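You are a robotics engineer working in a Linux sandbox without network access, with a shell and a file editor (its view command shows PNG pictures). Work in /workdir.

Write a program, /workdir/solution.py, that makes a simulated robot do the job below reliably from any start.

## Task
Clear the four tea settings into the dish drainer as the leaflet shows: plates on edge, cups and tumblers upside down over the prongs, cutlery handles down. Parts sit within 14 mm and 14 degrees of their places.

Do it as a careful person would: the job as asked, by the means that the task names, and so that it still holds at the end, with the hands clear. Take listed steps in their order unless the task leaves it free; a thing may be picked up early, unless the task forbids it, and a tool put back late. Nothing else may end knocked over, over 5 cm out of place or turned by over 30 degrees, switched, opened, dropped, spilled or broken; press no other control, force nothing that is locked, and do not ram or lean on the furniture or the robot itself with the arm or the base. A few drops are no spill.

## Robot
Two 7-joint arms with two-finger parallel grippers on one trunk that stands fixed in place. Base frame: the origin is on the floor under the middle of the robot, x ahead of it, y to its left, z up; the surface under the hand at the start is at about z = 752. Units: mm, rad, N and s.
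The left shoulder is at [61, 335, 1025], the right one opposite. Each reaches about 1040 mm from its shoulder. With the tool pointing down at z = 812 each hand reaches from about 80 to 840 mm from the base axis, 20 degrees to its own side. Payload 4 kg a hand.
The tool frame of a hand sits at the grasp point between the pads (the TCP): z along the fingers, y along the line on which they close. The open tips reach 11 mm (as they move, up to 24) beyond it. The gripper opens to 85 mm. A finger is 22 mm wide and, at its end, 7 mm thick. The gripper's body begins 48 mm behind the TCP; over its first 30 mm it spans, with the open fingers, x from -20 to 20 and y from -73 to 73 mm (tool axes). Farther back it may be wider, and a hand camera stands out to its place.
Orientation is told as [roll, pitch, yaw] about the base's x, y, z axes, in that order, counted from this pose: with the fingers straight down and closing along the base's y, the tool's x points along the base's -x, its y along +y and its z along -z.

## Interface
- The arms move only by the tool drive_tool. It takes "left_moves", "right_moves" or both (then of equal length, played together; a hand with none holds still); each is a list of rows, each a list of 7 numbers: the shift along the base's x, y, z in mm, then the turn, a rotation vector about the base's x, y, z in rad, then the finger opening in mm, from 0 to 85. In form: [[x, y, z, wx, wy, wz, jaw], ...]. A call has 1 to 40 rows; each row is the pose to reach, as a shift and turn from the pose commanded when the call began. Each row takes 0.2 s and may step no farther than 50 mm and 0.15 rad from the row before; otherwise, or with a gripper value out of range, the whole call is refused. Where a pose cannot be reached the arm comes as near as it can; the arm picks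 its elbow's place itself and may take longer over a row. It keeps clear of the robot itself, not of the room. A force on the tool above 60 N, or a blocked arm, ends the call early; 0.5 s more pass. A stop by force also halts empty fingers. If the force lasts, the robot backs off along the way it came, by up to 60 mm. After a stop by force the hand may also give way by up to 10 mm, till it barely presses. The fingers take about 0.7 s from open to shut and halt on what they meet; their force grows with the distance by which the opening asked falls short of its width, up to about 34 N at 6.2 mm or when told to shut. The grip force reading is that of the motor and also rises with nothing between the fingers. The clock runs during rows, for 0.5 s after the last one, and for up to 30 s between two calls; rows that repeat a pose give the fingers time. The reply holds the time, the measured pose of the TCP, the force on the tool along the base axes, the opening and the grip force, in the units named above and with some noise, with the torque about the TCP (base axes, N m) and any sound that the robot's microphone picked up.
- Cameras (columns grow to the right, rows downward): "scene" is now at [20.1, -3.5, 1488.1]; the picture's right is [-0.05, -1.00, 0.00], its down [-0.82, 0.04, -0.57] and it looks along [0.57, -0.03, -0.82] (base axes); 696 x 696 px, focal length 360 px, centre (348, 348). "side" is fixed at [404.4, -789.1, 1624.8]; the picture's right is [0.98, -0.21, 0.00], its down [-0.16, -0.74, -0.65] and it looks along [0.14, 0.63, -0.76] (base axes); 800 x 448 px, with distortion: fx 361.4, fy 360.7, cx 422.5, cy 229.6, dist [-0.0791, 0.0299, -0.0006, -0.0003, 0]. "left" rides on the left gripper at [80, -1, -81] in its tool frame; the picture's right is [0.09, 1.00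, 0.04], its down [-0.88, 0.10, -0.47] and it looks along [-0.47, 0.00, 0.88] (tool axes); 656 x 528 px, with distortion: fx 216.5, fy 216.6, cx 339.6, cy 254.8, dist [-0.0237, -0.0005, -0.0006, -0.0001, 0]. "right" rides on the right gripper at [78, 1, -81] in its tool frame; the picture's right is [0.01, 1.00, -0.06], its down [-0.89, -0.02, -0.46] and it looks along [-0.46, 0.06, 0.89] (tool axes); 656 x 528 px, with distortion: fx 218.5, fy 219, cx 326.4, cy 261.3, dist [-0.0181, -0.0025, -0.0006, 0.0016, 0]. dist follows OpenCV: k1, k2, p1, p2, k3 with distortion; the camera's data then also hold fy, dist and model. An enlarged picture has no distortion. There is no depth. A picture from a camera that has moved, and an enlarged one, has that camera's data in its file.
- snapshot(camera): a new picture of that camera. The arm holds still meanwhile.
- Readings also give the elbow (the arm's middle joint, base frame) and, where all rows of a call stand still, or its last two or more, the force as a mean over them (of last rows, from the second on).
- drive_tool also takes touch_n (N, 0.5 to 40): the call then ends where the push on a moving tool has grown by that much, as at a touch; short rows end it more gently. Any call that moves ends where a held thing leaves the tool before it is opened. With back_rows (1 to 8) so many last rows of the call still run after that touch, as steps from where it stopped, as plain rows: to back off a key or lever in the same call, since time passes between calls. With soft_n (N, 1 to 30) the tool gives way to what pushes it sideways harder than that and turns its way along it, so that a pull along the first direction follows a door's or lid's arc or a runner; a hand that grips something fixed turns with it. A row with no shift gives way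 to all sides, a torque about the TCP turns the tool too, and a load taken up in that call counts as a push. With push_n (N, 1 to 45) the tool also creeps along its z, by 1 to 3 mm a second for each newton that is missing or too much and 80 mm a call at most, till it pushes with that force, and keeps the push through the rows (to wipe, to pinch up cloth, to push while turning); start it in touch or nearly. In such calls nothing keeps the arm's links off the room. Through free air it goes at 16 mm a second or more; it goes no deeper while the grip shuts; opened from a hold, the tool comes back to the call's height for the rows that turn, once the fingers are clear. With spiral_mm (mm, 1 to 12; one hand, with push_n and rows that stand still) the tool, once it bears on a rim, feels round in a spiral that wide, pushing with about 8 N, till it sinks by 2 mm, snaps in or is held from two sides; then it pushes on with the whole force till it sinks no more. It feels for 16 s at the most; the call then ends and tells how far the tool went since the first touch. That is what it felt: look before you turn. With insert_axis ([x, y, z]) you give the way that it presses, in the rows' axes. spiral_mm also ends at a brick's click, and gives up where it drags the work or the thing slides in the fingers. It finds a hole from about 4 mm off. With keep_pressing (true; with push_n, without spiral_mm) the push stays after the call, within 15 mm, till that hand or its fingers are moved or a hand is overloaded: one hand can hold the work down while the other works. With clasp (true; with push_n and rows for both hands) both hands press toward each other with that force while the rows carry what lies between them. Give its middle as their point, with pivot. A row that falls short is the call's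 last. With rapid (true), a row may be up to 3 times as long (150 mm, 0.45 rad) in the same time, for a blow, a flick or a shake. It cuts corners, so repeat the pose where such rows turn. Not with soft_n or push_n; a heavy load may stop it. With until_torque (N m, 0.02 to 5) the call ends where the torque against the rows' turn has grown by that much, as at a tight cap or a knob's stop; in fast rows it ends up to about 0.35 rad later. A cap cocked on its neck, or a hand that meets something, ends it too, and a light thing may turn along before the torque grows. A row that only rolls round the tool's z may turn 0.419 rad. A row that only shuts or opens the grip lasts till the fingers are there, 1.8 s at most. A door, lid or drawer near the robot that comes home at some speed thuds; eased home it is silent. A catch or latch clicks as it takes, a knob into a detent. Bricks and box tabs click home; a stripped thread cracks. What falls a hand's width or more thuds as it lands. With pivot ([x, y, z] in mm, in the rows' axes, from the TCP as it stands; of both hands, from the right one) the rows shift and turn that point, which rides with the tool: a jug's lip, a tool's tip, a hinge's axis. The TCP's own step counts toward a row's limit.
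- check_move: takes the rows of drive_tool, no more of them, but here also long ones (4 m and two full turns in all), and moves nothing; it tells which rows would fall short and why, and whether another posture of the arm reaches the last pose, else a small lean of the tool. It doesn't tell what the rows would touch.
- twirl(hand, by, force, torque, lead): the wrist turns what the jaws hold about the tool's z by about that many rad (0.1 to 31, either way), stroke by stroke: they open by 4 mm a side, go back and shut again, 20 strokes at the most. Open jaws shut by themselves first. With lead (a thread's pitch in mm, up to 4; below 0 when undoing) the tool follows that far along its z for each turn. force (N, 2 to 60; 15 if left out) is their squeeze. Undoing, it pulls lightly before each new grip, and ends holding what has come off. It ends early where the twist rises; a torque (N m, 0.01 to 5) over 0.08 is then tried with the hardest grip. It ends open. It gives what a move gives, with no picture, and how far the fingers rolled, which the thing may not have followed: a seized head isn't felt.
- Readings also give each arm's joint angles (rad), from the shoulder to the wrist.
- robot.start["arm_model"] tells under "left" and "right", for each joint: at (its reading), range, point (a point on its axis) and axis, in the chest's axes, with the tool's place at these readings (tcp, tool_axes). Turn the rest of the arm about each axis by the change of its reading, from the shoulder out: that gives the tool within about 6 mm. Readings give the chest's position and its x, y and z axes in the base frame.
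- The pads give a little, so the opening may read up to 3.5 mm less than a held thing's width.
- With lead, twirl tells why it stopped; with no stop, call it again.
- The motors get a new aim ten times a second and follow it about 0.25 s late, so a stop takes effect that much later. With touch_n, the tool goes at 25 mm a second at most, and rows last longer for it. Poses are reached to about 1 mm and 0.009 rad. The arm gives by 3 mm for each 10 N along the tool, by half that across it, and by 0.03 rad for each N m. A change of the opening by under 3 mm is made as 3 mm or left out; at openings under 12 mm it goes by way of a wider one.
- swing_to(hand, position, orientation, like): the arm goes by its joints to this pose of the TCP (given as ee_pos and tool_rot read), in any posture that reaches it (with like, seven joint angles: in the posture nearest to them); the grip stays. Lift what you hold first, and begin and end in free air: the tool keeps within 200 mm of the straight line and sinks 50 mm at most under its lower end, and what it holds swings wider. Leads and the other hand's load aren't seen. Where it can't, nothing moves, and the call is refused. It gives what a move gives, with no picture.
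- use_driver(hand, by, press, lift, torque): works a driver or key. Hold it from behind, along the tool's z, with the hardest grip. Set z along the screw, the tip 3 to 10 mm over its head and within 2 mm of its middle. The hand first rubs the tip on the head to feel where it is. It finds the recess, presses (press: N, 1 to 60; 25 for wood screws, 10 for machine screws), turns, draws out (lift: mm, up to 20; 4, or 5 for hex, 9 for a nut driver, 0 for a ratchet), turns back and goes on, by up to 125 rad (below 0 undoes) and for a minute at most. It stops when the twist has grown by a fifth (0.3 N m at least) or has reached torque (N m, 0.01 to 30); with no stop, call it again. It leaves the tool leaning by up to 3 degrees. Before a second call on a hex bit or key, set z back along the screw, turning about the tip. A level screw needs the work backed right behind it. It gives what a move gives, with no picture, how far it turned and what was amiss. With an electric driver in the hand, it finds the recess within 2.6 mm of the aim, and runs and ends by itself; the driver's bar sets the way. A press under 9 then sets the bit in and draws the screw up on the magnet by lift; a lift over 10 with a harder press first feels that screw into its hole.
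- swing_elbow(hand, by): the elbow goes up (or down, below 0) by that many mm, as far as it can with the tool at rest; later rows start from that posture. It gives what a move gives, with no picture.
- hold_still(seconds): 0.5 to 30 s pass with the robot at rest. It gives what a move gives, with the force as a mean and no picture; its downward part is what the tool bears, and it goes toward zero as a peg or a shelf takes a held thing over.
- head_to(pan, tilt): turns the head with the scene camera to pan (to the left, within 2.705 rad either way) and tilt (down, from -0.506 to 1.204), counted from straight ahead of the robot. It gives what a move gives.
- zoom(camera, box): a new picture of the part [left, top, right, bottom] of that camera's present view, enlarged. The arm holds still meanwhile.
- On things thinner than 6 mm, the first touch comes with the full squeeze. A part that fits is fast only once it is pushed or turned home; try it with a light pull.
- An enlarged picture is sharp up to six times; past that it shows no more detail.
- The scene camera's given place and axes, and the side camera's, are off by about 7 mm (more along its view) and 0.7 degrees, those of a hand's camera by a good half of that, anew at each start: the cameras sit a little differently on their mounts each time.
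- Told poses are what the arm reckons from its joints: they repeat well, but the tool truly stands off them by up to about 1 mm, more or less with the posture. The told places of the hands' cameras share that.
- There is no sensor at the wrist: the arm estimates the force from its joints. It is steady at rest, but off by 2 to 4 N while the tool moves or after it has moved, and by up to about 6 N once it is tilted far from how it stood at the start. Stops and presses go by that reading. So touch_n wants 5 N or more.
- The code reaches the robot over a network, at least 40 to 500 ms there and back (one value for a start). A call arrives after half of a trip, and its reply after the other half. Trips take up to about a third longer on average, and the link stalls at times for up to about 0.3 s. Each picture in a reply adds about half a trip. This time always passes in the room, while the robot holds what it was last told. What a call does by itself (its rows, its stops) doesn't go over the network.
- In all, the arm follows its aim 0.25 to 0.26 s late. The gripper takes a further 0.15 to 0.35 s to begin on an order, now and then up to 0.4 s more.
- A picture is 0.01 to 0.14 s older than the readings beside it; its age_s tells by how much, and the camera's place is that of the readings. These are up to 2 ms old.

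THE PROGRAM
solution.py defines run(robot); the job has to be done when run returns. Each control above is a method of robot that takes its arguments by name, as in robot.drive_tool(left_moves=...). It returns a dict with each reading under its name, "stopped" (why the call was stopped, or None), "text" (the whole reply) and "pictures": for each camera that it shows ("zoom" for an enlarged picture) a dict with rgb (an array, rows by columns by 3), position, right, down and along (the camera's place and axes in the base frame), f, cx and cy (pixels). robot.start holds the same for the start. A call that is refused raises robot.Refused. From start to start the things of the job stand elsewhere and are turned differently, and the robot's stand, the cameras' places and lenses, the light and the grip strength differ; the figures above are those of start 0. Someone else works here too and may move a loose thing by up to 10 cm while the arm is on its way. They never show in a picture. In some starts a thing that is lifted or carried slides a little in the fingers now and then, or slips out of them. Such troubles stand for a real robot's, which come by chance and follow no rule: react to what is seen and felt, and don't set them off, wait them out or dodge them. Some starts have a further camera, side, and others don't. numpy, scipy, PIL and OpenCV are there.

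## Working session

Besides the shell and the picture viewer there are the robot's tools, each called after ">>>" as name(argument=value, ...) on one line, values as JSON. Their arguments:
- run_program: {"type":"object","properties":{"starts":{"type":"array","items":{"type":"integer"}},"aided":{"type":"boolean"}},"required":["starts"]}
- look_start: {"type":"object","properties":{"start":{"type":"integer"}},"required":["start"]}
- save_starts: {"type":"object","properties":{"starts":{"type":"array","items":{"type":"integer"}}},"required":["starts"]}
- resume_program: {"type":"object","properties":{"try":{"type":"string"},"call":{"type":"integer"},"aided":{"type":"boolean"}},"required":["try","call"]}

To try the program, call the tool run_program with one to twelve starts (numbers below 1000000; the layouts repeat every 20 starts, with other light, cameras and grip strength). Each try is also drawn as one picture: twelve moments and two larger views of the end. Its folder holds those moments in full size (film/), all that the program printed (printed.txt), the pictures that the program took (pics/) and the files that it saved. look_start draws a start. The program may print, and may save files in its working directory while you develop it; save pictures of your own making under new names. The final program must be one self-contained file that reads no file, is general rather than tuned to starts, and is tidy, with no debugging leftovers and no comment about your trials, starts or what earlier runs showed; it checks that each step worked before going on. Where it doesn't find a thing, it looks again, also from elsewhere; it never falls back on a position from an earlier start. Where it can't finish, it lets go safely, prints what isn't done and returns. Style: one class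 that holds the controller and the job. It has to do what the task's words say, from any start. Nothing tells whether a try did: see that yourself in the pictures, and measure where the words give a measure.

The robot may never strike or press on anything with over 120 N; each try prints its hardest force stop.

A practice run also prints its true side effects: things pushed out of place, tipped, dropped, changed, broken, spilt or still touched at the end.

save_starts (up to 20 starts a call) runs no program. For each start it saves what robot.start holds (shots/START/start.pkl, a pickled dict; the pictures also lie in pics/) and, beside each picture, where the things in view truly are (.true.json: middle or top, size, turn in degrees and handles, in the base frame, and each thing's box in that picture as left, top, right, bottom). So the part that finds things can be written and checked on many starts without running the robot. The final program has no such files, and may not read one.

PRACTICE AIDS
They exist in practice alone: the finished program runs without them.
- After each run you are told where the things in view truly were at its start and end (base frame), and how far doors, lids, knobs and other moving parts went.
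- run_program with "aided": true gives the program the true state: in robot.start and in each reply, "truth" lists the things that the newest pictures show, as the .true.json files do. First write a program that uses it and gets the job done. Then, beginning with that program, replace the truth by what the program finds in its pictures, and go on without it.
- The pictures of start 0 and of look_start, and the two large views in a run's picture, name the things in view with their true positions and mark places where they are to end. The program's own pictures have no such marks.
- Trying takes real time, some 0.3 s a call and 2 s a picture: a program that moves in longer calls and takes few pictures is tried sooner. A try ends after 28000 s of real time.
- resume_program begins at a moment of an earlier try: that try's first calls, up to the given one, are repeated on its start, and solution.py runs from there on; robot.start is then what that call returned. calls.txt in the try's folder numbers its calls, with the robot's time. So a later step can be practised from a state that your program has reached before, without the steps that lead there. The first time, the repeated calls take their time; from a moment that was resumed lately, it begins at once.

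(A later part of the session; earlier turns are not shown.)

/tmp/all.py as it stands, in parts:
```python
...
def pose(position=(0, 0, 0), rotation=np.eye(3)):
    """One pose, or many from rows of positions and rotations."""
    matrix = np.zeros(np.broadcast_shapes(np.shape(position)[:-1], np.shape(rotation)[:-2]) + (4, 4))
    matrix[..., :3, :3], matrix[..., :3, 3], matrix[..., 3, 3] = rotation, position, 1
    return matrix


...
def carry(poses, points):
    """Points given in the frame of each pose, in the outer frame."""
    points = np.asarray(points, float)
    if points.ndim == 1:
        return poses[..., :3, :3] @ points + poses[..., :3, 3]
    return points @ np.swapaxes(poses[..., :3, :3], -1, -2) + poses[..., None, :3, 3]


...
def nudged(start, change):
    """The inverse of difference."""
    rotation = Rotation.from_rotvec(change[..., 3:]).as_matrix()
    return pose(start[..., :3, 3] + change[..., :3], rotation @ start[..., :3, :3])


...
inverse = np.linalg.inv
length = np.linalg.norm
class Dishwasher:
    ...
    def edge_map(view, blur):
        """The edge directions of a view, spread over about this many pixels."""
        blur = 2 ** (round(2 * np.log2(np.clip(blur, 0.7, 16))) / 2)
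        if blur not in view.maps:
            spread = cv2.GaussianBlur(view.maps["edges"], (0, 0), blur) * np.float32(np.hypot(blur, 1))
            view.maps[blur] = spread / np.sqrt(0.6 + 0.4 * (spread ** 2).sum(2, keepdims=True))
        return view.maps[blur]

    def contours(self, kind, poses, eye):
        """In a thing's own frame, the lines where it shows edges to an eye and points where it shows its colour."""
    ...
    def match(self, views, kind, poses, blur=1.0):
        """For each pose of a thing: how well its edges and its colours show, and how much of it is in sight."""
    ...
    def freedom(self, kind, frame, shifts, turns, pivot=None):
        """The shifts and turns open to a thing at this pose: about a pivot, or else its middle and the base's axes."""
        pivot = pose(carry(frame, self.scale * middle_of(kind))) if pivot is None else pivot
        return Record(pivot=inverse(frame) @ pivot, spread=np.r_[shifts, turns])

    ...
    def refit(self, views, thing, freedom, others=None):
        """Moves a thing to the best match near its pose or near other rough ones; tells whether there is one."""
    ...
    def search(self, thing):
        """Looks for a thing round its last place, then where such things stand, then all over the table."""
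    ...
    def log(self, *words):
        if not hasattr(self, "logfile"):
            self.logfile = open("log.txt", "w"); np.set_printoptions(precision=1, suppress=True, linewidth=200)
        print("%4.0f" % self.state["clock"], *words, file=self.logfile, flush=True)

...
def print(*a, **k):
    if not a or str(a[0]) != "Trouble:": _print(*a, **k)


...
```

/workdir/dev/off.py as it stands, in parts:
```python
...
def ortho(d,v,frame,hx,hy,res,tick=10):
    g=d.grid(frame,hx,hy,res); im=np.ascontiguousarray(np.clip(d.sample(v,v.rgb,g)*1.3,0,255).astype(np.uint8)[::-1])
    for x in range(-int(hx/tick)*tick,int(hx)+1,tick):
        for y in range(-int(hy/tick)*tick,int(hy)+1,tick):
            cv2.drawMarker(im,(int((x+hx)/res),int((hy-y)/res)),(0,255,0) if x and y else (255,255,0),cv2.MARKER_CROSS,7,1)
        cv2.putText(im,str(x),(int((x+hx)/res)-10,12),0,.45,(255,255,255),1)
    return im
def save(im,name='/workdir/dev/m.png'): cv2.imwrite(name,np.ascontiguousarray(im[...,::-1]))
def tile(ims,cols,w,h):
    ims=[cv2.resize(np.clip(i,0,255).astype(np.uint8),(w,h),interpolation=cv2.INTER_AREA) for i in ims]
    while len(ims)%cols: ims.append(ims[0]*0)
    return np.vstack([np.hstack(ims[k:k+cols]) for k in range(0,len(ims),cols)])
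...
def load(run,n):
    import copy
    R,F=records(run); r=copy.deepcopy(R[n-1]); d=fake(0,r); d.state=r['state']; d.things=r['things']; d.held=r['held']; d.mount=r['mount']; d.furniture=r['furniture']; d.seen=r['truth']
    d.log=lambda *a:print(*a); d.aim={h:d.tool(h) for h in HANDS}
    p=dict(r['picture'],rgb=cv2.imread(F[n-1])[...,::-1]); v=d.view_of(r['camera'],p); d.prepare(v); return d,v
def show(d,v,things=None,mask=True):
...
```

```bash
cd /workdir; cat src/g_place.py dev/debug.py; cat dev/off.py dev/ed.py dev/g.sh
```

```text
    # --------------------------------------------------------------------- placing

    def plan_place(self, hand):
        thing = self.held[hand]
        return self.choose(hand, *self.placing_ways(hand, thing, thing.grip, thing.width))

    def way_in(self, kind, goal, height):
        """The poses by which a thing goes from this height down into its place."""
        above, right = moved(goal, height * EZ), self.rack[:3, 0]
        if kind in VESSELS:
            return np.array([above, moved(goal, -5 * EZ)])
        if kind == "plate":
            return moved(above, np.array([-3 * right, -3 * right - 24 * EZ, -32 * EZ, -(height + 5) * EZ]))
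        # Cutlery ends leaning on the hole's rim already, so that it does not topple and roll when let go.
        end = self.scale * CUTLERY[kind][0]
        rim = pose((end[0] + self.scale * (HOLE_TOP - HOLE_FLOOR)) * EX)
        leaning = rim @ pose(self.scale * PLAY_IN_HOLE[kind] * EZ, turn(EY, -LEAN_IN_HOLE)) @ inverse(rim)
        over_hole = carry(above, (end[0], 0, -OFFSET_IN_HOLE)) - carry(above @ leaning, end)
        return np.array([moved(above @ leaning, over_hole), goal @ leaning])

    def place(self, hand, plan):
        """Lowers the held thing into its place, lets go and looks how it sits."""
        thing = self.held[hand]
        kind, goal = thing.kind, plan.way[2] @ thing.grip
        self.log("place", hand, self.free_place(hand, kind), "cost %.1f" % plan.cost, "z", plan.way[2][:3, 2], plan.q)  # DEBUG
        self.travel(plan)
        self.drive(hand, plan.way[1], stride=25)
        try:
            self.check_grip(hand, hand)
            self.check_drainer(hand)
            way = self.way_in(kind, goal, plan.way[1][2, 3] - plan.way[2][2, 3]) @ inverse(thing.grip)
            self.drive(hand, way[0])
            self.descend(hand, *way[1:])
            self.log("seated at %.1f" % (thing.pose[2, 3] - goal[2, 3]), self.state[hand + "_force"])  # DEBUG
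            if thing.pose[2, 3] - goal[2, 3] > 14:
                self.drive(hand, way[0], stride=25)
                raise RuntimeError(f"a {kind} did not go down into its place")
        except RuntimeError:
            self.drive(hand, moved(self.aim[hand], 70 * EZ), stride=25)
            raise
        if kind in ROUND:
            self.drive(hand, moved(self.tool(hand), 1.5 * EZ))
        thing.place = self.free_place(hand, kind)
        self.let_go(hand)
        if kind in ROUND:
            thing.pose = goal
        self.check_seat(hand, thing)

    def let_go(self, hand):
        self.held[hand] = None
        self.grip(hand, self.opening(hand) + 9)
        self.drive(hand, self.aim[hand] @ pose((0, 0, -35)), stride=18)
        self.drive(hand, moved(self.aim[hand], 45 * EZ))

    def is_seated(self, thing):
        goal = self.places(thing.kind)[thing.place, 0]
        shift = self.middle(thing) - carry(goal, self.scale * middle_of(thing.kind))
        twist = difference(self.nearest_twin(thing.kind, goal, thing.pose), thing.pose)[3:]
        self.log("SEAT", thing.kind, thing.place, shift @ self.rack[:3, :3], twist @ self.rack[:3, :3] / DEG)  # DEBUG
        trust = (1, 1, ROLL_TRUST.get(thing.kind, 1))
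        return length(shift) < SEATED_MM and length(twist * trust) < SEATED_RAD

    def loose_poses(self, thing):
        """Rough poses that a thing may have taken in its place."""
        if thing.kind in CUTLERY:
            tries = product([0], (-6, 0, 6), (-9, -3, 3), np.arange(0, 360, 20) * DEG, *[np.arange(-3, 4) / 10] * 2)
            tries = np.array(list(tries))
            spun = nudged(pose(rotation=turn(EX, tries[:, 3])), tries * [1, 1, 1, 0, 1, 1])
            return self.places(thing.kind)[thing.place, 0] @ spun
        centre = pose(self.scale * middle_of(thing.kind))
        play = (-14, -7, 0, 7, 14)
        shifts = ([0], [0], play) if thing.kind == "plate" else (play, play, [0])
        tries = np.array(list(product(*shifts, *[np.arange(-3, 4) * 0.08] * 2, [0])))
        return thing.pose @ centre @ nudged(np.eye(4), tries) @ inverse(centre)

    def check_seat(self, hand, thing):
        """Measures how a thing sits in its place, from more sides if in doubt; one that sits badly is to do again."""
        views = []
        for sight in ((0.0, 0.2), *SIGHTS[1:]):
            views.append(self.look_from_above(hand, self.middle(thing) + 20 * EZ, 240, 100, sight))
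            views += self.look_at(thing, "scene")
            freedom = self.freedom(thing.kind, thing.pose, (3, 3, 1), (0.04, 0.04, 0.1 * (thing.kind in CUTLERY)))
            seen = self.refit(views, thing, freedom, self.loose_poses(thing))
            if seen and self.is_seated(thing):
                return
        thing.place = None
        if not seen:
            self.forget(thing)
        raise RuntimeError(f"a {thing.kind} does not sit in its place")

    def plan_rest(self, hand, side):
        """Plans to set the held thing on the freest spot on one side of the drainer, as level as the grip allows."""
        thing, solids = self.held[hand], self.solids()
        centre = self.rack @ pose((-side * 350, 20, 0))
        spots = self.grid(centre, 60, 120, 20).reshape(-1, 3)
        room = self.gap(spots[:, None] + 15 * EZ, 0, solids[1:])
        spot = spots[np.argmax(np.minimum(room, 100) - 0.1 * length(spots - centre[:3, 3], axis=1))]
        rests = [np.eye(3)] + [turn(EX, np.pi)] * (thing.kind != "plate")
        hinge, balls = thing.grip[1, :3], self.load_balls(thing)
        ways, costs = [], []
        for rest, tilt, spin in product(rests, range(-60, 61, 10), range(0, 360, 20)):
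            tool = pose(rotation=turn(EZ, spin * DEG) @ rest @ turn(hinge, tilt * DEG)) @ inverse(thing.grip)
            points = carry(tool, balls[:, :3])
            tool = moved(tool, spot - np.r_[points.mean(0)[:2], (points[:, 2] - balls[:, 3]).min()])
            ways.append(moved(tool, np.outer((90, 5, -10), EZ)))
            costs.append(abs(tilt) / 4 - rest[2, 2])
        free = self.hand_gap(hand, np.array(ways)[:, 1], thing.width + 9, solids) > 4
        return self.choose(hand, ways, np.where(free, costs, np.inf))

    def put_down(self, hand):
        """Sets the held thing on the table; a cup or tumbler by choice on the side of the prongs."""
        thing = self.held[hand]
        plan = (thing.kind in VESSELS and self.plan_rest(hand, SIDE["right"])) or self.plan_rest(hand, SIDE[hand])
        if not plan:
            raise RuntimeError(f"there is no room to put a {thing.kind} down")
        self.log("put down", hand, thing.kind)  # DEBUG
        self.travel(plan)
        self.drive(hand, plan.way[1], stride=25)
        self.descend(hand, moved(plan.way[2], -20 * EZ))
        self.drive(hand, moved(self.tool(hand), 1.5 * EZ))
        self.forget(thing)
        self.let_go(hand)

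    # --------------------------------------------------------------------- the job

    def holder(self, thing):
        return next((hand for hand in HANDS if self.held[hand] is thing), None)

    def is_covered(self, plate):
        return any(thing.kind in CUTLERY and self.is_waiting(thing)
                   and length(self.middle(thing) - self.middle(plate)) < 80 for thing in self.things)

    def stow(self, thing):
        """Takes a thing to its place, by way of the other hand if need be."""
        if thing.kind == "plate" and self.is_covered(thing):
            raise RuntimeError("cutlery still lies on a plate")
        hand = self.holder(thing) or self.pick(thing)
        plan = self.plan_place(hand)
        if not plan:
            hand = self.hand_over(hand)
            plan = self.plan_place(hand)
        if not plan:
            self.put_down(hand)
            raise RuntimeError(f"the {hand} hand does not reach the place for a {thing.kind}")
        self.place(hand, plan)

    def attempt(self, action, *arguments):
        """Does an action and tells whether it worked."""
        try:
            action(*arguments)
        except (RuntimeError, self.robot.Refused) as trouble:
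            print("Trouble:", trouble)
            self.log("TROUBLE", trouble); self.trouble(trouble)  # DEBUG
            return False
        return True

    def next_thing(self, kinds):
        """What to see to next: a held thing, a lost one, one that lies in the drainer, then the others in turn."""
        def rank(thing):
            if self.holder(thing) or thing.pose is None:
                return (-2 if self.holder(thing) else -1,)
            return not self.is_in_drainer(thing), thing.tries // 3, KINDS.index(thing.kind), thing.pose[1, 3] < 0, thing.pose[0, 3]

        return min((thing for thing in self.things if thing.place is None and thing.tries < TRIES
                    and (thing.kind in kinds or thing.pose is None)), key=rank, default=None)

    def stow_all(self, kinds):
        """Stows all things of these kinds; one that keeps failing in the hand is put down and taken afresh."""
        failures = 0
        while thing := self.next_thing(kinds):
            self.log("=====", thing.kind, thing.tries)  # DEBUG
            self.variety = np.clip(thing.tries / 2 - 0.5, 0, 2.5)
            worked = self.attempt(self.search if thing.pose is None else self.stow, thing)
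            thing.tries += not worked
            failures = failures + 1 if self.holder(thing) else 0
            if failures > 2 or (failures and thing.tries >= TRIES):
                self.attempt(self.put_down, self.holder(thing))

    def inspect(self, kinds):
        """Looks again at the stowed things of these kinds; tells whether all still sit in their places."""
        hand = "right" if kinds[-1] in VESSELS else "left"
        stowed = sorted((thing for thing in self.things if thing.kind in kinds and thing.place is not None),
                        key=lambda thing: (thing.kind, thing.place))
        self.log("===== inspect")  # DEBUG
        self.attempt(self.park, OTHER[hand])
        return all([self.attempt(self.check_seat, hand, thing) for thing in stowed])

    def clear_table(self):
        if any(self.attempt(self.take_bearings) for _ in range(3)):
            for step in LEAFLET_STEPS:
                self.stow_all(step)
                if not self.inspect(step):
                    self.stow_all(step)
        self.finish()

    def finish(self):
        """Empties the hands, takes them clear and tells what is not done."""
        for hand in HANDS:
            for _ in range(3):
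                if self.held[hand]:
                    self.attempt(self.put_down, hand)
            self.attempt(self.park, hand)
        undone = [thing.kind for thing in self.things if thing.place is None]
        print("Not in the drainer: " + ", ".join(undone) if undone else "All four settings are in the drainer.")

    def log(self, *words):
        if not hasattr(self, "logfile"):
            self.logfile = open("log.txt", "w"); np.set_printoptions(precision=1, suppress=True, linewidth=200)
        print("%4.0f" % self.state["clock"], *words, file=self.logfile, flush=True)

    def true_pose(self, kind, near):
        best = None
        for t in getattr(self, "seen", []):
            if kind in t["name"]:
                d = length(np.array(t["centre"]) - near)
                if d < 60 and (best is None or d < best[0]): best = (d, t)

    def report(self, what, thing, score, *more):
        c = carry(thing.pose, self.scale * (middle_of(thing.kind) + [10.2 * (thing.kind == "cup"), 0, 1.1 * (thing.kind == "plate")]))
        t = self.true_pose(thing.kind, c)
        tilt = np.arccos(np.clip(thing.pose[2, 2], -1, 1)) / DEG
        yaw = np.arctan2(thing.pose[1, 0], thing.pose[0, 0]) / DEG
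        self.log("  v%d" % getattr(self, "nview", 0), what, thing.kind, "%.2f" % score, c.round(), "y%.0f t%.0f" % (yaw, tilt),
                 *(("| err", c - t["centre"], "y%.0f t%s" % (t["yaw"], t.get("tilt", 0)), {k: v for k, v in t.items() if k not in ("name", "centre", "size", "yaw", "tilt", "box", "foot_top_z", "handles")} or "", unit(np.array(t["centre"]) - t["handles"][0]) / DEG - thing.pose[:3, 0] / DEG if thing.kind in CUTLERY and "handles" in t else "") if t else ()), *more)

    def keep_view(self, camera, picture):
        import pickle
        self.nview = getattr(self, "nview", 0) + 1
        with open("views.pkl", "ab") as f:
            pickle.dump(dict(n=self.nview, camera=camera, picture={k: v for k, v in picture.items() if k != "rgb"}, truth=self.seen,
                             state={k: v for k, v in self.state.items() if k not in ("pictures", "truth", "text", "arm_model")},
                             things=self.things, held=self.held, rack=self.rack, scale=self.scale, table=self.table, grey=self.grey,
                             err=self.camera_error, furniture=self.furniture, mount=self.mount), f)

    def trouble(self, trouble):
        if self.state["clock"] > 3300: raise ValueError("practice time is up")


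_print = print
def print(*a, **k):
    if not a or str(a[0]) != "Trouble:": _print(*a, **k)


def run(robot):
    import traceback
    d = Dishwasher(robot)
    try:
        d.clear_table()
    except Exception:
        d.log(traceback.format_exc()); print(traceback.format_exc()[-600:])
import pickle,numpy as np,cv2,sys,subprocess,glob,time
src=''.join(open(f).read() for f in sorted(glob.glob('/workdir/src/[a-y]_*.py')))
open('/tmp/all.py','w').write(src+open('/workdir/dev/debug.py').read()); sys.path.insert(0,'/tmp')
from all import *
np.set_printoptions(precision=2,suppress=True,linewidth=170)
def fake(s,D=None):
    st=pickle.load(open(f'/workdir/shots/{s}/start.pkl','rb'))
    d=Dishwasher(Record(start=st))
    if D: d.rack,d.scale,d.table,d.grey,d.camera_error=D['rack'],D['scale'],D['table'],D['grey'],D['err']
    return d
def ortho(d,v,frame,hx,hy,res,tick=10):
    g=d.grid(frame,hx,hy,res); im=np.ascontiguousarray(np.clip(d.sample(v,v.rgb,g)*1.3,0,255).astype(np.uint8)[::-1])
    for x in range(-int(hx/tick)*tick,int(hx)+1,tick):
        for y in range(-int(hy/tick)*tick,int(hy)+1,tick):
            cv2.drawMarker(im,(int((x+hx)/res),int((hy-y)/res)),(0,255,0) if x and y else (255,255,0),cv2.MARKER_CROSS,7,1)
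        cv2.putText(im,str(x),(int((x+hx)/res)-10,12),0,.45,(255,255,255),1)
    return im
def save(im,name='/workdir/dev/m.png'): cv2.imwrite(name,np.ascontiguousarray(im[...,::-1]))
def tile(ims,cols,w,h):
    ims=[cv2.resize(np.clip(i,0,255).astype(np.uint8),(w,h),interpolation=cv2.INTER_AREA) for i in ims]
    while len(ims)%cols: ims.append(ims[0]*0)
    return np.vstack([np.hstack(ims[k:k+cols]) for k in range(0,len(ims),cols)])
def draw(d,v,kind,P,im=None,col=(0,255,0)):
    if im is None: im=np.ascontiguousarray(np.clip(v.rgb*1.2,0,255).astype(np.uint8))
    for l in d.contours(kind,P[None],v.pose[:3,3])[0]:
        cv2.polylines(im,[(d.project(v,carry(P,d.scale*l[0]))*16).astype(np.int32)],False,col,1,cv2.LINE_AA,4)
    return im
def prep(d,v):
    v.rgb=v.rgb.astype(np.float32)
    if not hasattr(v,'arms'): v.arms=[]
    d.prepare(v); return v
KIND=lambda t: next((k for k in ('plate','cup','tumbler','fork','spoon') if k in t['name']),None)
def tpose(d,t):
    k=KIND(t); c=np.array(t['centre']); yaw=t['yaw']*DEG if 'yaw' in t else 0
    if k in CUTLERY: return pose(c,turn(EZ,yaw)@turn(EY,2.2*DEG))
    if k=='cup': c=c-10.2*d.scale*heading(yaw)
    return pose((c[0],c[1],d.table),turn(EZ,yaw))
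_C={}
def records(run):
    if run not in _C:
        R=[]
        with open(f'/workdir/runs/{run}/views.pkl','rb') as f:
            while True:
                try: R.append(pickle.load(f))
                except EOFError: break
        _C[run]=(R,sorted(glob.glob(f'/workdir/runs/{run}/pics/*_zoom.png'),key=lambda p:int(p.split('/')[-1].split('_')[0])))
    return _C[run]
def load(run,n):
    import copy
    R,F=records(run); r=copy.deepcopy(R[n-1]); d=fake(0,r); d.state=r['state']; d.things=r['things']; d.held=r['held']; d.mount=r['mount']; d.furniture=r['furniture']; d.seen=r['truth']
    d.log=lambda *a:print(*a); d.aim={h:d.tool(h) for h in HANDS}
    p=dict(r['picture'],rgb=cv2.imread(F[n-1])[...,::-1]); v=d.view_of(r['camera'],p); d.prepare(v); return d,v
def show(d,v,things=None,mask=True):
    im=np.ascontiguousarray(np.clip(v.rgb*1.25,0,255).astype(np.uint8))
    if mask: im[cv2.morphologyEx((v.clear>5000).astype(np.uint8),cv2.MORPH_GRADIENT,np.ones((2,2)))>0]=(255,0,255)
    for t in (d.things if things is None else things):
        if t.pose is not None and (d.middle(t)-v.pose[:3,3])@v.pose[:3,2]>40:
            draw(d,v,t.kind,t.pose,im)
            if t.kind=='cup': cv2.polylines(im,[d.project(v,carry(t.pose,d.scale*HANDLE)).astype(np.int32)],False,(255,0,0),1)
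    return im
def sub(f,a,b):
    s=open('/workdir/src/'+f).read(); assert s.count(a)==1,(f,a,s.count(a)); open('/workdir/src/'+f,'w').write(s.replace(a,b))
def method(f,name,text):
    """replace a whole method"""
    import re
    s=open('/workdir/src/'+f).read(); m=re.search(r'(    @staticmethod\n)?    def '+name+r'\(.*?(?=\n    def |\n    @static|\n    # ---|\Z)',s,re.S); assert m,(f,name)
    open('/workdir/src/'+f,'w').write(s[:m.start()]+(text.strip('\n')+'\n' if text else '')+s[m.end()+(not text):])
# g.sh run pattern before after
grep -B$3 -A$4 -E "$2" /workdir/runs/$(echo $1 | sed s/s/_start/)/log.txt | grep -v "  drainer" | sed -e "s/'box.*//" -e "s/'size': \[[^]]*\],//" -e "s/\['clock.*//" -e 's/  */ /g' -e 's/\[ /[/g' -e 's/\. / /g' -e 's/\.\]/]/g' -e 's/-0 /0 /g'| cut -c1-${5:-190}
```

```bash
cd /workdir; cat dev/hand.py dev/sw.py dev/t17.py; ls dev runs | tr '\n' ' '
```

```text
# replay of in-hand fits: python3 hand.py KINDS STAGE 'VARIANT;VARIANT' (variants set attributes on the class)
from off import *
import re,copy,all as A
from multiprocessing import Pool
kinds,stage,variants=sys.argv[1].split(','),sys.argv[2],sys.argv[3].split(';')
def one(a):
    run,n,cnt=a; V=[load(run,k) for k in range(n-cnt+1,n+1)]; d=V[-1][0]; V=[v for _,v in V]; h=next(h for h in HANDS if d.held[h]); t=d.held[h]
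    cen=lambda P:carry(P,d.scale*(middle_of(t.kind)+[10.2*(t.kind=='cup'),0,1.1*(t.kind=='plate')]))
    T=d.true_pose(t.kind,cen(t.pose)); keep=copy.deepcopy(vars(t)); d.drive=lambda *a,**k:True; out=[]
    if T and length(cen(t.pose)-T['centre'])>20: T=None
    def err(P):
        if not T: return np.full(4,np.nan)
        return np.r_[(cen(P)-T['centre'])@d.rack[:3,:3],np.arccos(np.clip(P[2,2],-1,1))/DEG-T.get('tilt',0)]
    out.append(np.r_[err(t.pose),0,0,0])
    for var in variants:
        exec(var,vars(A)); vars(t).update(copy.deepcopy(keep)); it=iter(V); d.look=lambda *a:next(it); d.random=np.random.default_rng(1); S=[]
        d.report=lambda w,th,s,*m:S.append(s)
        for v in V: v.maps={}
        try: d.check_grip(h,*[v.camera for v in V[:-1]])
        except RuntimeError: pass
        dd=difference(keep['pose']@pose(middle_of(t.kind)),t.pose@pose(middle_of(t.kind))); out.append(np.r_[err(t.pose),S[-1],length(dd[:3]),length(dd[3:])/DEG])
    return t.kind,run[:3]+'s'+run.split('start')[1]+':%d'%n,np.array(out)
if __name__=='__main__':
    J=[]
    for p in sorted(glob.glob('/workdir/runs/%s/log.txt'%(sys.argv[4] if len(sys.argv)>4 else '0[12][90]_*'))):
        run=p.split('/')[-2]
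        for l in open(p):
            if ' FIT ' in l and l.split()[3] in kinds:
                n=int(re.search(r'v(\d+)',l)[1]); r=records(run)[0][n-1]; cnt=len(l.split(']')[-1].split())-1
                if any(r['held'].values()) and cnt==(3 if stage=='meet' else 2): J.append((run,n,cnt))
    R=Pool(2).map(one,J,8); np.set_printoptions(precision=1)
    for k in kinds:
        Q=[r for r in R if r[0]==k and not abs(r[2][0,3])>60]; E=np.array([r[2] for r in Q])
        for i,var in enumerate(['prior']+variants):
            e=E[:,i,:4]-np.nanmedian(E[:,i,:4],0); print(k,len(Q),var,'| med',np.nanmedian(E[:,i,:4],0),'sd',np.nanstd(e,0),'score min %.2f'%E[:,i,4].min())
            lim=[3.5,3,2.3,4] if k in CUTLERY and stage=='over' else [5,5,5,8]
            bad=np.flatnonzero((np.abs(e)>lim).any(1)|(E[:,i,5]>7)|(E[:,i,6]>7))
            if i: print('    ',len(bad),*[Q[b][1]+re.sub(r' +',' ',str(e[b] if np.isfinite(e[b,0]) else E[b,i,5:])) for b in bad[:7]])
# python3 dev/sw.py COLS run:n[r] ...   (r = raw)
import sys; sys.path.insert(0,'/workdir/dev')
from off import *
cols=int(sys.argv[1]); ims=[]; run=None
for a in sys.argv[2:]:
    if ':' in a: run,a=a.split(':'); run=run.replace('s','_start')
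    d,v=load(run,int(a.rstrip('r')))
    im=np.ascontiguousarray(np.clip(v.rgb*1.25,0,255).astype(np.uint8)) if a.endswith('r') else show(d,v,mask=False)
    im=cv2.resize(im,(660,530)); cv2.putText(im,run[9:]+':'+a+' '+v.camera,(5,20),0,.7,(255,255,0),2); ims.append(im)
w=min(660,1800//cols); save(tile(ims,cols,w,w*530//660))
# smoke test of the search on old two-view data
from off import *
for run,ns,kind in (('019_start22',(53,52),'spoon'),('019_start24',(104,105),'fork'),('019_start27',(168,169),'cup')):
    d,_=load(run,max(ns)); V=[load(run,n)[1] for n in sorted(ns)]; it=iter(V+V[1:]); d.look_from_above=lambda *a:next(it); d.nview=0
    t=next(t for t in d.things if t.kind==kind and t.pose is None); t0=time.time()
    d.search_around(t,t.last if kind!='cup' else np.array([570,400,0.]),.48); print(time.time()-t0)
dev: base.py debug.py e1.py e2.py e3.py e4.py e5.py e6.py ed.py fix0.npy g.sh hand.py jumps.py layouts.pkl layouts.py m.png m2.png meas.py meas2.py mock.py mont.py off.py settle.py sf.py slides.py st.py sv.py sw.py t1.py t10.py t11.py t12.py t13.py t14.py t15.py t16.py t17.py t2.py t3.py t4.py t5.py t6.py t7.py t8.py t9.py vis.py  runs: 002_start0 003_start0 004_start0 005_start0 006_start0 007_start0 008_start0 009_start0 010_start0 011_start0 012_start0 013_start0 014_start0 015_start0 015_start1 015_start2 015_start3 015_start4 015_start5 015_start6 015_start7 015_start8 015_start9 016_start0 017_start0 017_start2 017_start4 018_start0 018_start1 018_start2 018_start20 018_start3 018_start4 018_start5 018_start6 018_start7 018_start8 018_start9 019_start21 019_start22 019_start23 019_start24 019_start25 019_start26 019_start27 019_start28 019_start29 019_start40 019_start41 019_start42 020_start43 020_start44 020_start45 020_start46 020_start47 020_start48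 020_start49 020_start60 020_start61 020_start62 020_start63 020_start64 
```

```bash
cd /workdir; sed -n 45,80p runs/020_start44/log.txt | cut -c1-200
```

```text
 113 gripped 6.5 want 6.0 [0.8, 0.2, 0.8]
 116 meet cost 3.0 [-299.   24.  190.] [-1.   1.  -1.   1.5  0.   1.1  1.8] [ 0.4  0.9 -0.6  1.1 -0.2  0.7 -2.1]
 130   v24 FIT spoon 0.46 [524. 344. 896.] y-90 t44 | err [ 0.4 -1.8 -0.3] y-91 t45  [-0.1  0.8  0.9] d [ 0.2  0.2 -5.6  1.4  0.3  0.1] 0 0.57 0.34 0.45
 139 taken 24.8 want 24.7 [-2.8, -1.5, 0.5] [2.1, 2.8, 0.6]
 142 place right 3 cost 0.6 z [-0. -0. -1.] [ 0.7  0.5 -0.2  1.2  0.1  1.4 -2.3]
 149   v26 FIT spoon 0.64 [426.  41. 890.] y97 t91 | err [-0.6 -0.2 -0.6] y117 t91  [ 0.1 -1.   0. ] d [-1.3  1.2 -1.2 -1.  -0.3  0.2] 0 0.62 0.66
 149   drainer 0.67 0.83
 156 seated at -0.2 [-3.1, 0.0, 1.3]
 164   v29 FIT spoon 0.47 [428.  43. 821.] y110 t93 | err [-0.2  0.2 -0.2] y102 t96  [ 1.1  3.5 -0.3] d [ 0.   2.6  0.1  0.3 -0.4  2.3] 0 0.41 0.53
 164 SEAT spoon 3 [-3.2  0.4 -0.2] [ 0.6 -3.3  2.2]
 164 ===== spoon 0
 171   v30 refit fork 0.83 [695. 350. 772.] y-27 t2 | err [ 2.2 -2.3  1. ] y-27 t9  [-0.4 -0.7  5. ] d [ 0.3 -1.2  0.  -0.  -0.   0.3]
 171   v30 refit plate 0.84 [684. 332. 760.] y0 t0 | err [ 1.3 -2.5  0.6] y-117 t0   d [-0.3 -1.4  0.   0.   0.   0. ]
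 171   v30 refit spoon 0.87 [675. 313. 770.] y-27 t2 | err [ 1.  -2.2  0.3] y-27 t2  [0.8 1.5 2. ] d [-0.  -1.3  0.  -0.  -0.  -0.2]
 171 pick left handle cost 0.0 z [-0.  0. -1.] jaw 19 [-0.   0.9 -0.1  1.1  0.1  1.2  0.4]
 176   v31 refit fork 0.74 [693. 351. 772.] y-28 t2 | err [-0.3 -1.4  1. ] y-27 t9  [-0.2 -0.3  5. ] d [-2.5  1.   0.   0.  -0.  -0.6]
 176   v31 refit plate 0.77 [684. 332. 760.] y0 t0 | err [ 0.8 -2.2  0.6] y-117 t0   d [-0.5  0.2  0.   0.   0.   0. ]
 176   v31 refit spoon 0.85 [675. 313. 770.] y-27 t2 | err [ 0.9 -2.1  0.3] y-27 t2  [0.8 1.6 2. ] d [-0.2  0.1  0.   0.   0.  -0.1]
 181 gripped 6.5 want 6.0 [0.0, 0.9, 1.5]
 184 meet cost 2.0 [-299.   24.  190.] [-1.   1.  -1.   1.5  0.   1.1  1.8] [ 0.4  0.9 -0.6  1.1 -0.2  0.7 -2.1]
 193   v34 FIT spoon 0.52 [524. 342. 897.] y-91 t44 | err [ 0.2 -1.7 -1.1] y-91 t45  [0.4 0.7 0.7] d [ 0.1 -1.4 -3.9  0.9 -0.1 -0.4] 0 0.58 0.42 0.53
 202 taken 24.8 want 24.7 [-1.6, -1.9, 1.2] [-0.2, 1.1, 0.9]
 205 place right 2 cost 0.7 z [ 0.  0. -1.] [ 0.8  0.6 -0.2  1.1  0.1  1.4 -2.3]
 210   v36 FIT spoon 0.59 [420.  84. 893.] y102 t91 | err [ 0.3 -1.7  0.9] y97 t91  [ 0.2  2.6 -0.1] d [-0.9  0.2  0.9 -0.8 -0.2  0.1] 0 0.63 0.48
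 210   drainer 0.70 0.81
 218 seated at 1.5 [-1.1, 0.1, 3.7]
 226   v39 FIT spoon 0.49 [421.  85. 823.] y98 t95 | err [-0.2 -2.4  1.6] y96 t95  [ 0.7 -1.2  0.1] d [ 0.2 -0.4  0.2 -1.2 -0.2 -0.7] 0 0.53 0.42
 226 SEAT spoon 2 [-0.3 -0.2  1.6] [-0.  -4.6 -0.8]
 226 ===== spoon 0
 233   v40 refit fork 0.82 [ 436. -309.  772.] y-2 t2 | err [0.6 1.1 1. ] y-1 t9  [-0.1 -1.4  5. ] d [ 1.2  1.2  0.   0.   0.  -0.8]
 233   v40 refit plate 0.91 [ 434. -330.  760.] y0 t0 | err [-0.9  0.2  0.6] y-91 t0   d [-0.4  0.9  0.   0.   0.   0. ]
 233   v40 refit spoon 0.82 [ 434. -351.  770.] y-1 t2 | err [-0.3 -0.   0.3] y-1 t2  [0.  0.6 2. ] d [-1.   0.8  0.  -0.  -0.   0.3]
 233 pick right handle cost 0.5 z [-0.  0. -1.] jaw 19 [ 0.4  0.5  0.7  2.  -0.4  0.8 -2.7]
 238   v41 refit spoon 0.84 [ 435. -351.  770.] y-1 t2 | err [ 0.8 -0.1  0.3] y-1 t2  [0. 1. 2.] d [ 1.  -0.1  0.   0.   0.  -0.4]
 242 gripped 6.5 want 6.0 [0.0, -1.5, 0.4]
 245 meet cost 4.4 [285.  38. 171.] [-0.3  0.8 -0.1  1.2 -0.3  1.2 -1.3] [ 0.2  1.1 -0.5  1.2 -1.1  0.8 -1.1]
```

```bash
cd /workdir/dev; export OMP_NUM_THREADS=1 OPENBLAS_NUM_THREADS=1; cat > t18.py <<'E'
from off import *
import re
ims=[]
for kind,cnt in (('fork',3),('spoon',1)):
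  got=0
  for p in sorted(glob.glob('/workdir/runs/020_*/log.txt'))[1::3]:
    run=p.split('/')[-2]; L=open(p).read().split('\n')
    for a,b in zip(L,L[1:]):
        if 'gripped' in b and 'refit '+kind in a and got<cnt:
            n=int(re.search(r'v(\d+)',a)[1]); d,v=load(run,n)
            t=min((t for t in d.things if t.kind==kind and t.pose is not None),key=lambda t:length(t.pose[:3,3]-v.pose[:3,3]))
            d.refit([v],t,d.freedom(kind,t.pose,(5,5,0),(0,0,.05)))
            res=.1; im=ortho(d,v,t.pose,75,14,res,100)
            eye=v.pose[:3,3]; e=carry(inverse(t.pose),eye)
            for l in d.contours(kind,t.pose[None],eye)[0]:
                q=d.scale*l[0]; q=e+(q-e)*(e[2]/(e[2]-q[:,2]))[:,None]
                cv2.polylines(im,[np.c_[(q[:,0]+75)/res,(14-q[:,1])/res].astype(np.int32)],False,(0,255,0),1)
            ims.append(im); got+=1; print(run,n,e); break
save(np.vstack(ims))
E
python3 -W ignore t18.py
```

```text
  v0 refit fork 0.69 [488. 340. 772.] y15 t2 | err [ 3.28 -0.17  0.95] y15 t9  [ 0.08 -0.44  4.91] d [0.32 0.24 0.   0.   0.   0.01]
020_start44 61 [ 66.48  -5.13 116.32]
  v0 refit fork 0.76 [553. 273. 776.] y14 t2 | err [1.85 0.54 0.42] y15 t9  [-0.57  1.02  8.1 ] d [ 0.26 -0.    0.    0.   -0.   -0.31]
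020_start47 61 [ 69.01  -0.99 116.64]
  v0 refit fork 0.75 [422. 273. 774.] y28 t2 | err [2.48 1.04 0.57] y28 t9  [-0.98  1.16  8.21] d [ 0.5   0.12  0.   -0.    0.    0.62]
020_start60 61 [ 70.4    0.27 116.67]
  v0 refit spoon 0.68 [500. 300. 770.] y21 t2 | err [3.89 0.61 0.32] y21 t2  [ 0.07 -0.09  2.  ] d [-1.9  -0.28  0.    0.    0.   -0.47]
020_start44 21 [ 69.21  -4.89 117.85]
```

View /workdir/dev/m.png

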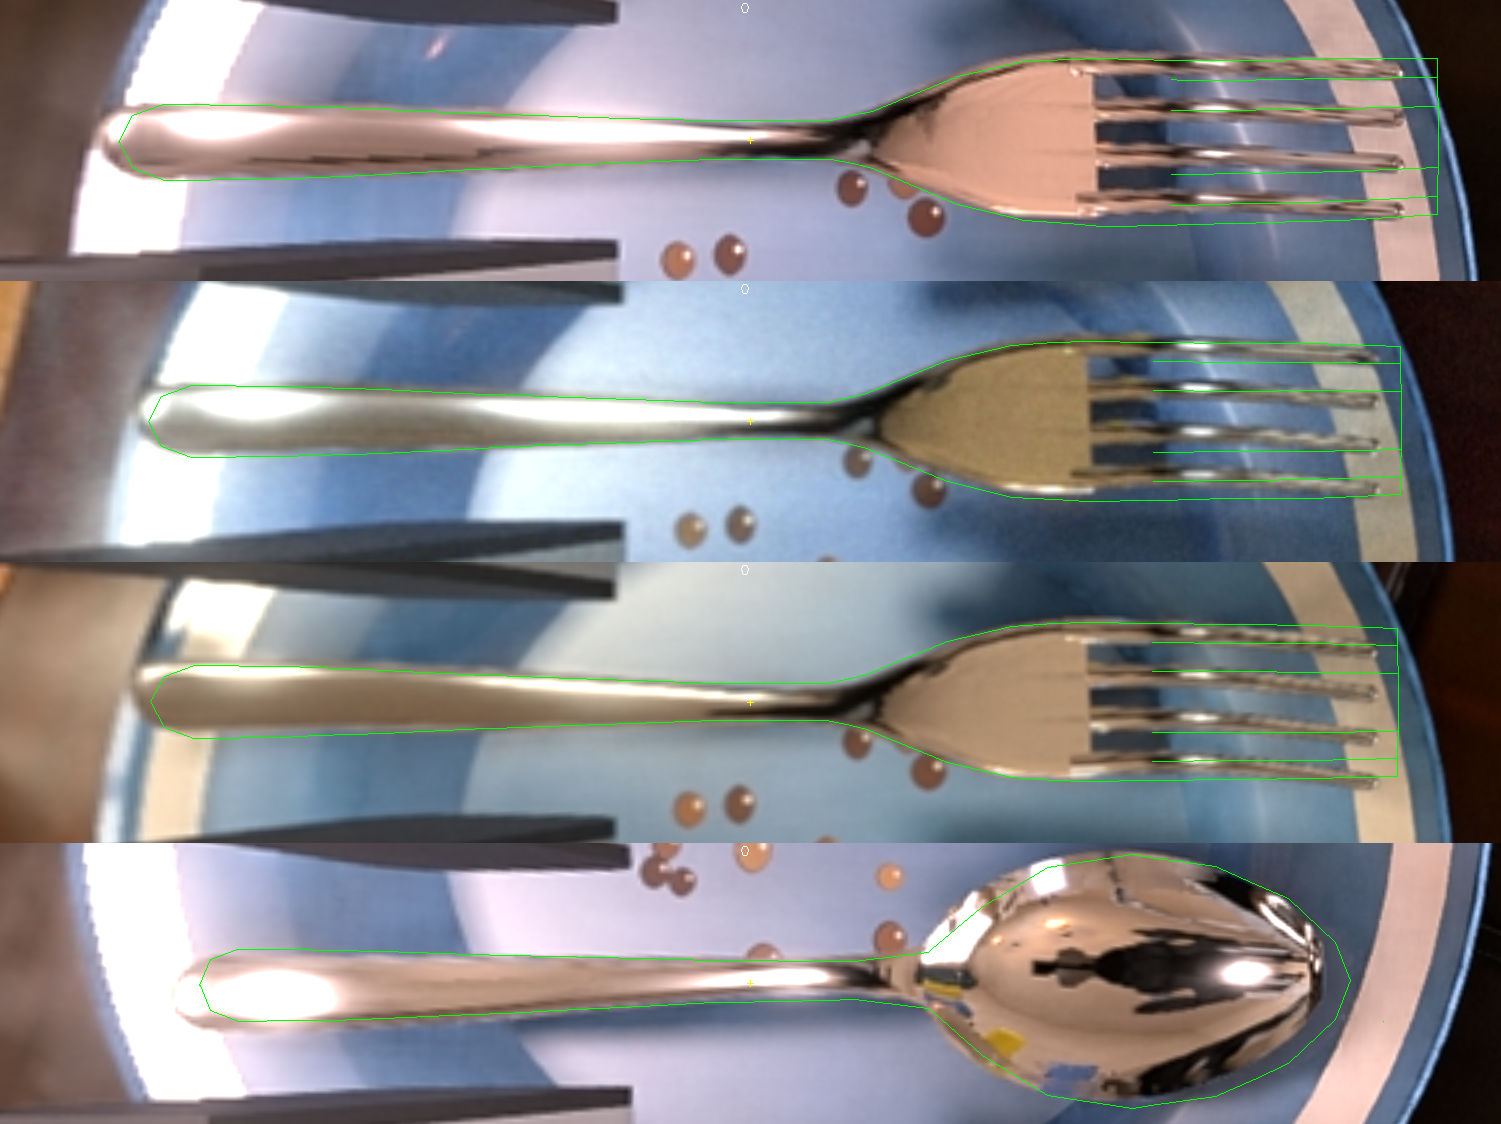

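```bash
cd /workdir/dev; export OMP_NUM_THREADS=1 OPENBLAS_NUM_THREADS=1; cat > t19.py <<'E'
from off import *
ims=[]
for run,n,kind in (('020_start44',21,'spoon'),('020_start44',61,'fork')):
    d,v=load(run,n)
    t=min((t for t in d.things if t.kind==kind and t.pose is not None),key=lambda t:length(t.pose[:3,3]-v.pose[:3,3]))
    d.refit([v],t,d.freedom(kind,t.pose,(5,5,0),(0,0,.05)))
    print(v.focal[0]/length(t.pose[:3,3]-v.pose[:3,3]),v.rgb.shape,d.scale)
    for blur in (1,.5,.2):
        row=[]
        for dx in range(-5,3):
            P=t.pose@nudged(np.eye(4),np.array(list(product([dx],np.arange(-1,1.1,.2),[0],[0],[0],np.arange(-.02,.021,.004)))))
            row.append(d.match([v],kind,P,blur).score.max())
        print(blur,np.array(row))
    ims.append(show(d,v,[t])); e=d.edge_map(v,2); ims.append(np.dstack([length(e,axis=2)*200]*3))
save(tile(ims,2,660,530))
E
python3 -W ignore t19.py
```

```text
  v0 refit spoon 0.68 [500. 300. 770.] y21 t2 | err [3.89 0.61 0.32] y21 t2  [ 0.07 -0.09  2.  ] d [-1.9  -0.28  0.    0.    0.   -0.47]
2.793240446671792 (527, 656, 3) 1.020446269099865
1 [0.58 0.62 0.66 0.68 0.69 0.69 0.66 0.61]
0.5 [0.42 0.46 0.49 0.53 0.51 0.55 0.5  0.45]
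0.2 [0.33 0.38 0.4  0.47 0.42 0.46 0.4  0.37]
  v0 refit fork 0.69 [488. 340. 772.] y15 t2 | err [ 3.28 -0.17  0.95] y15 t9  [ 0.08 -0.44  4.91] d [0.32 0.24 0.   0.   0.   0.01]
2.8171336996092697 (527, 656, 3) 1.020446269099865
1 [0.62 0.69 0.66 0.64 0.7  0.69 0.58 0.5 ]
0.5 [0.45 0.52 0.47 0.44 0.5  0.54 0.4  0.38]
0.2 [0.34 0.41 0.37 0.36 0.4  0.44 0.31 0.31]
```

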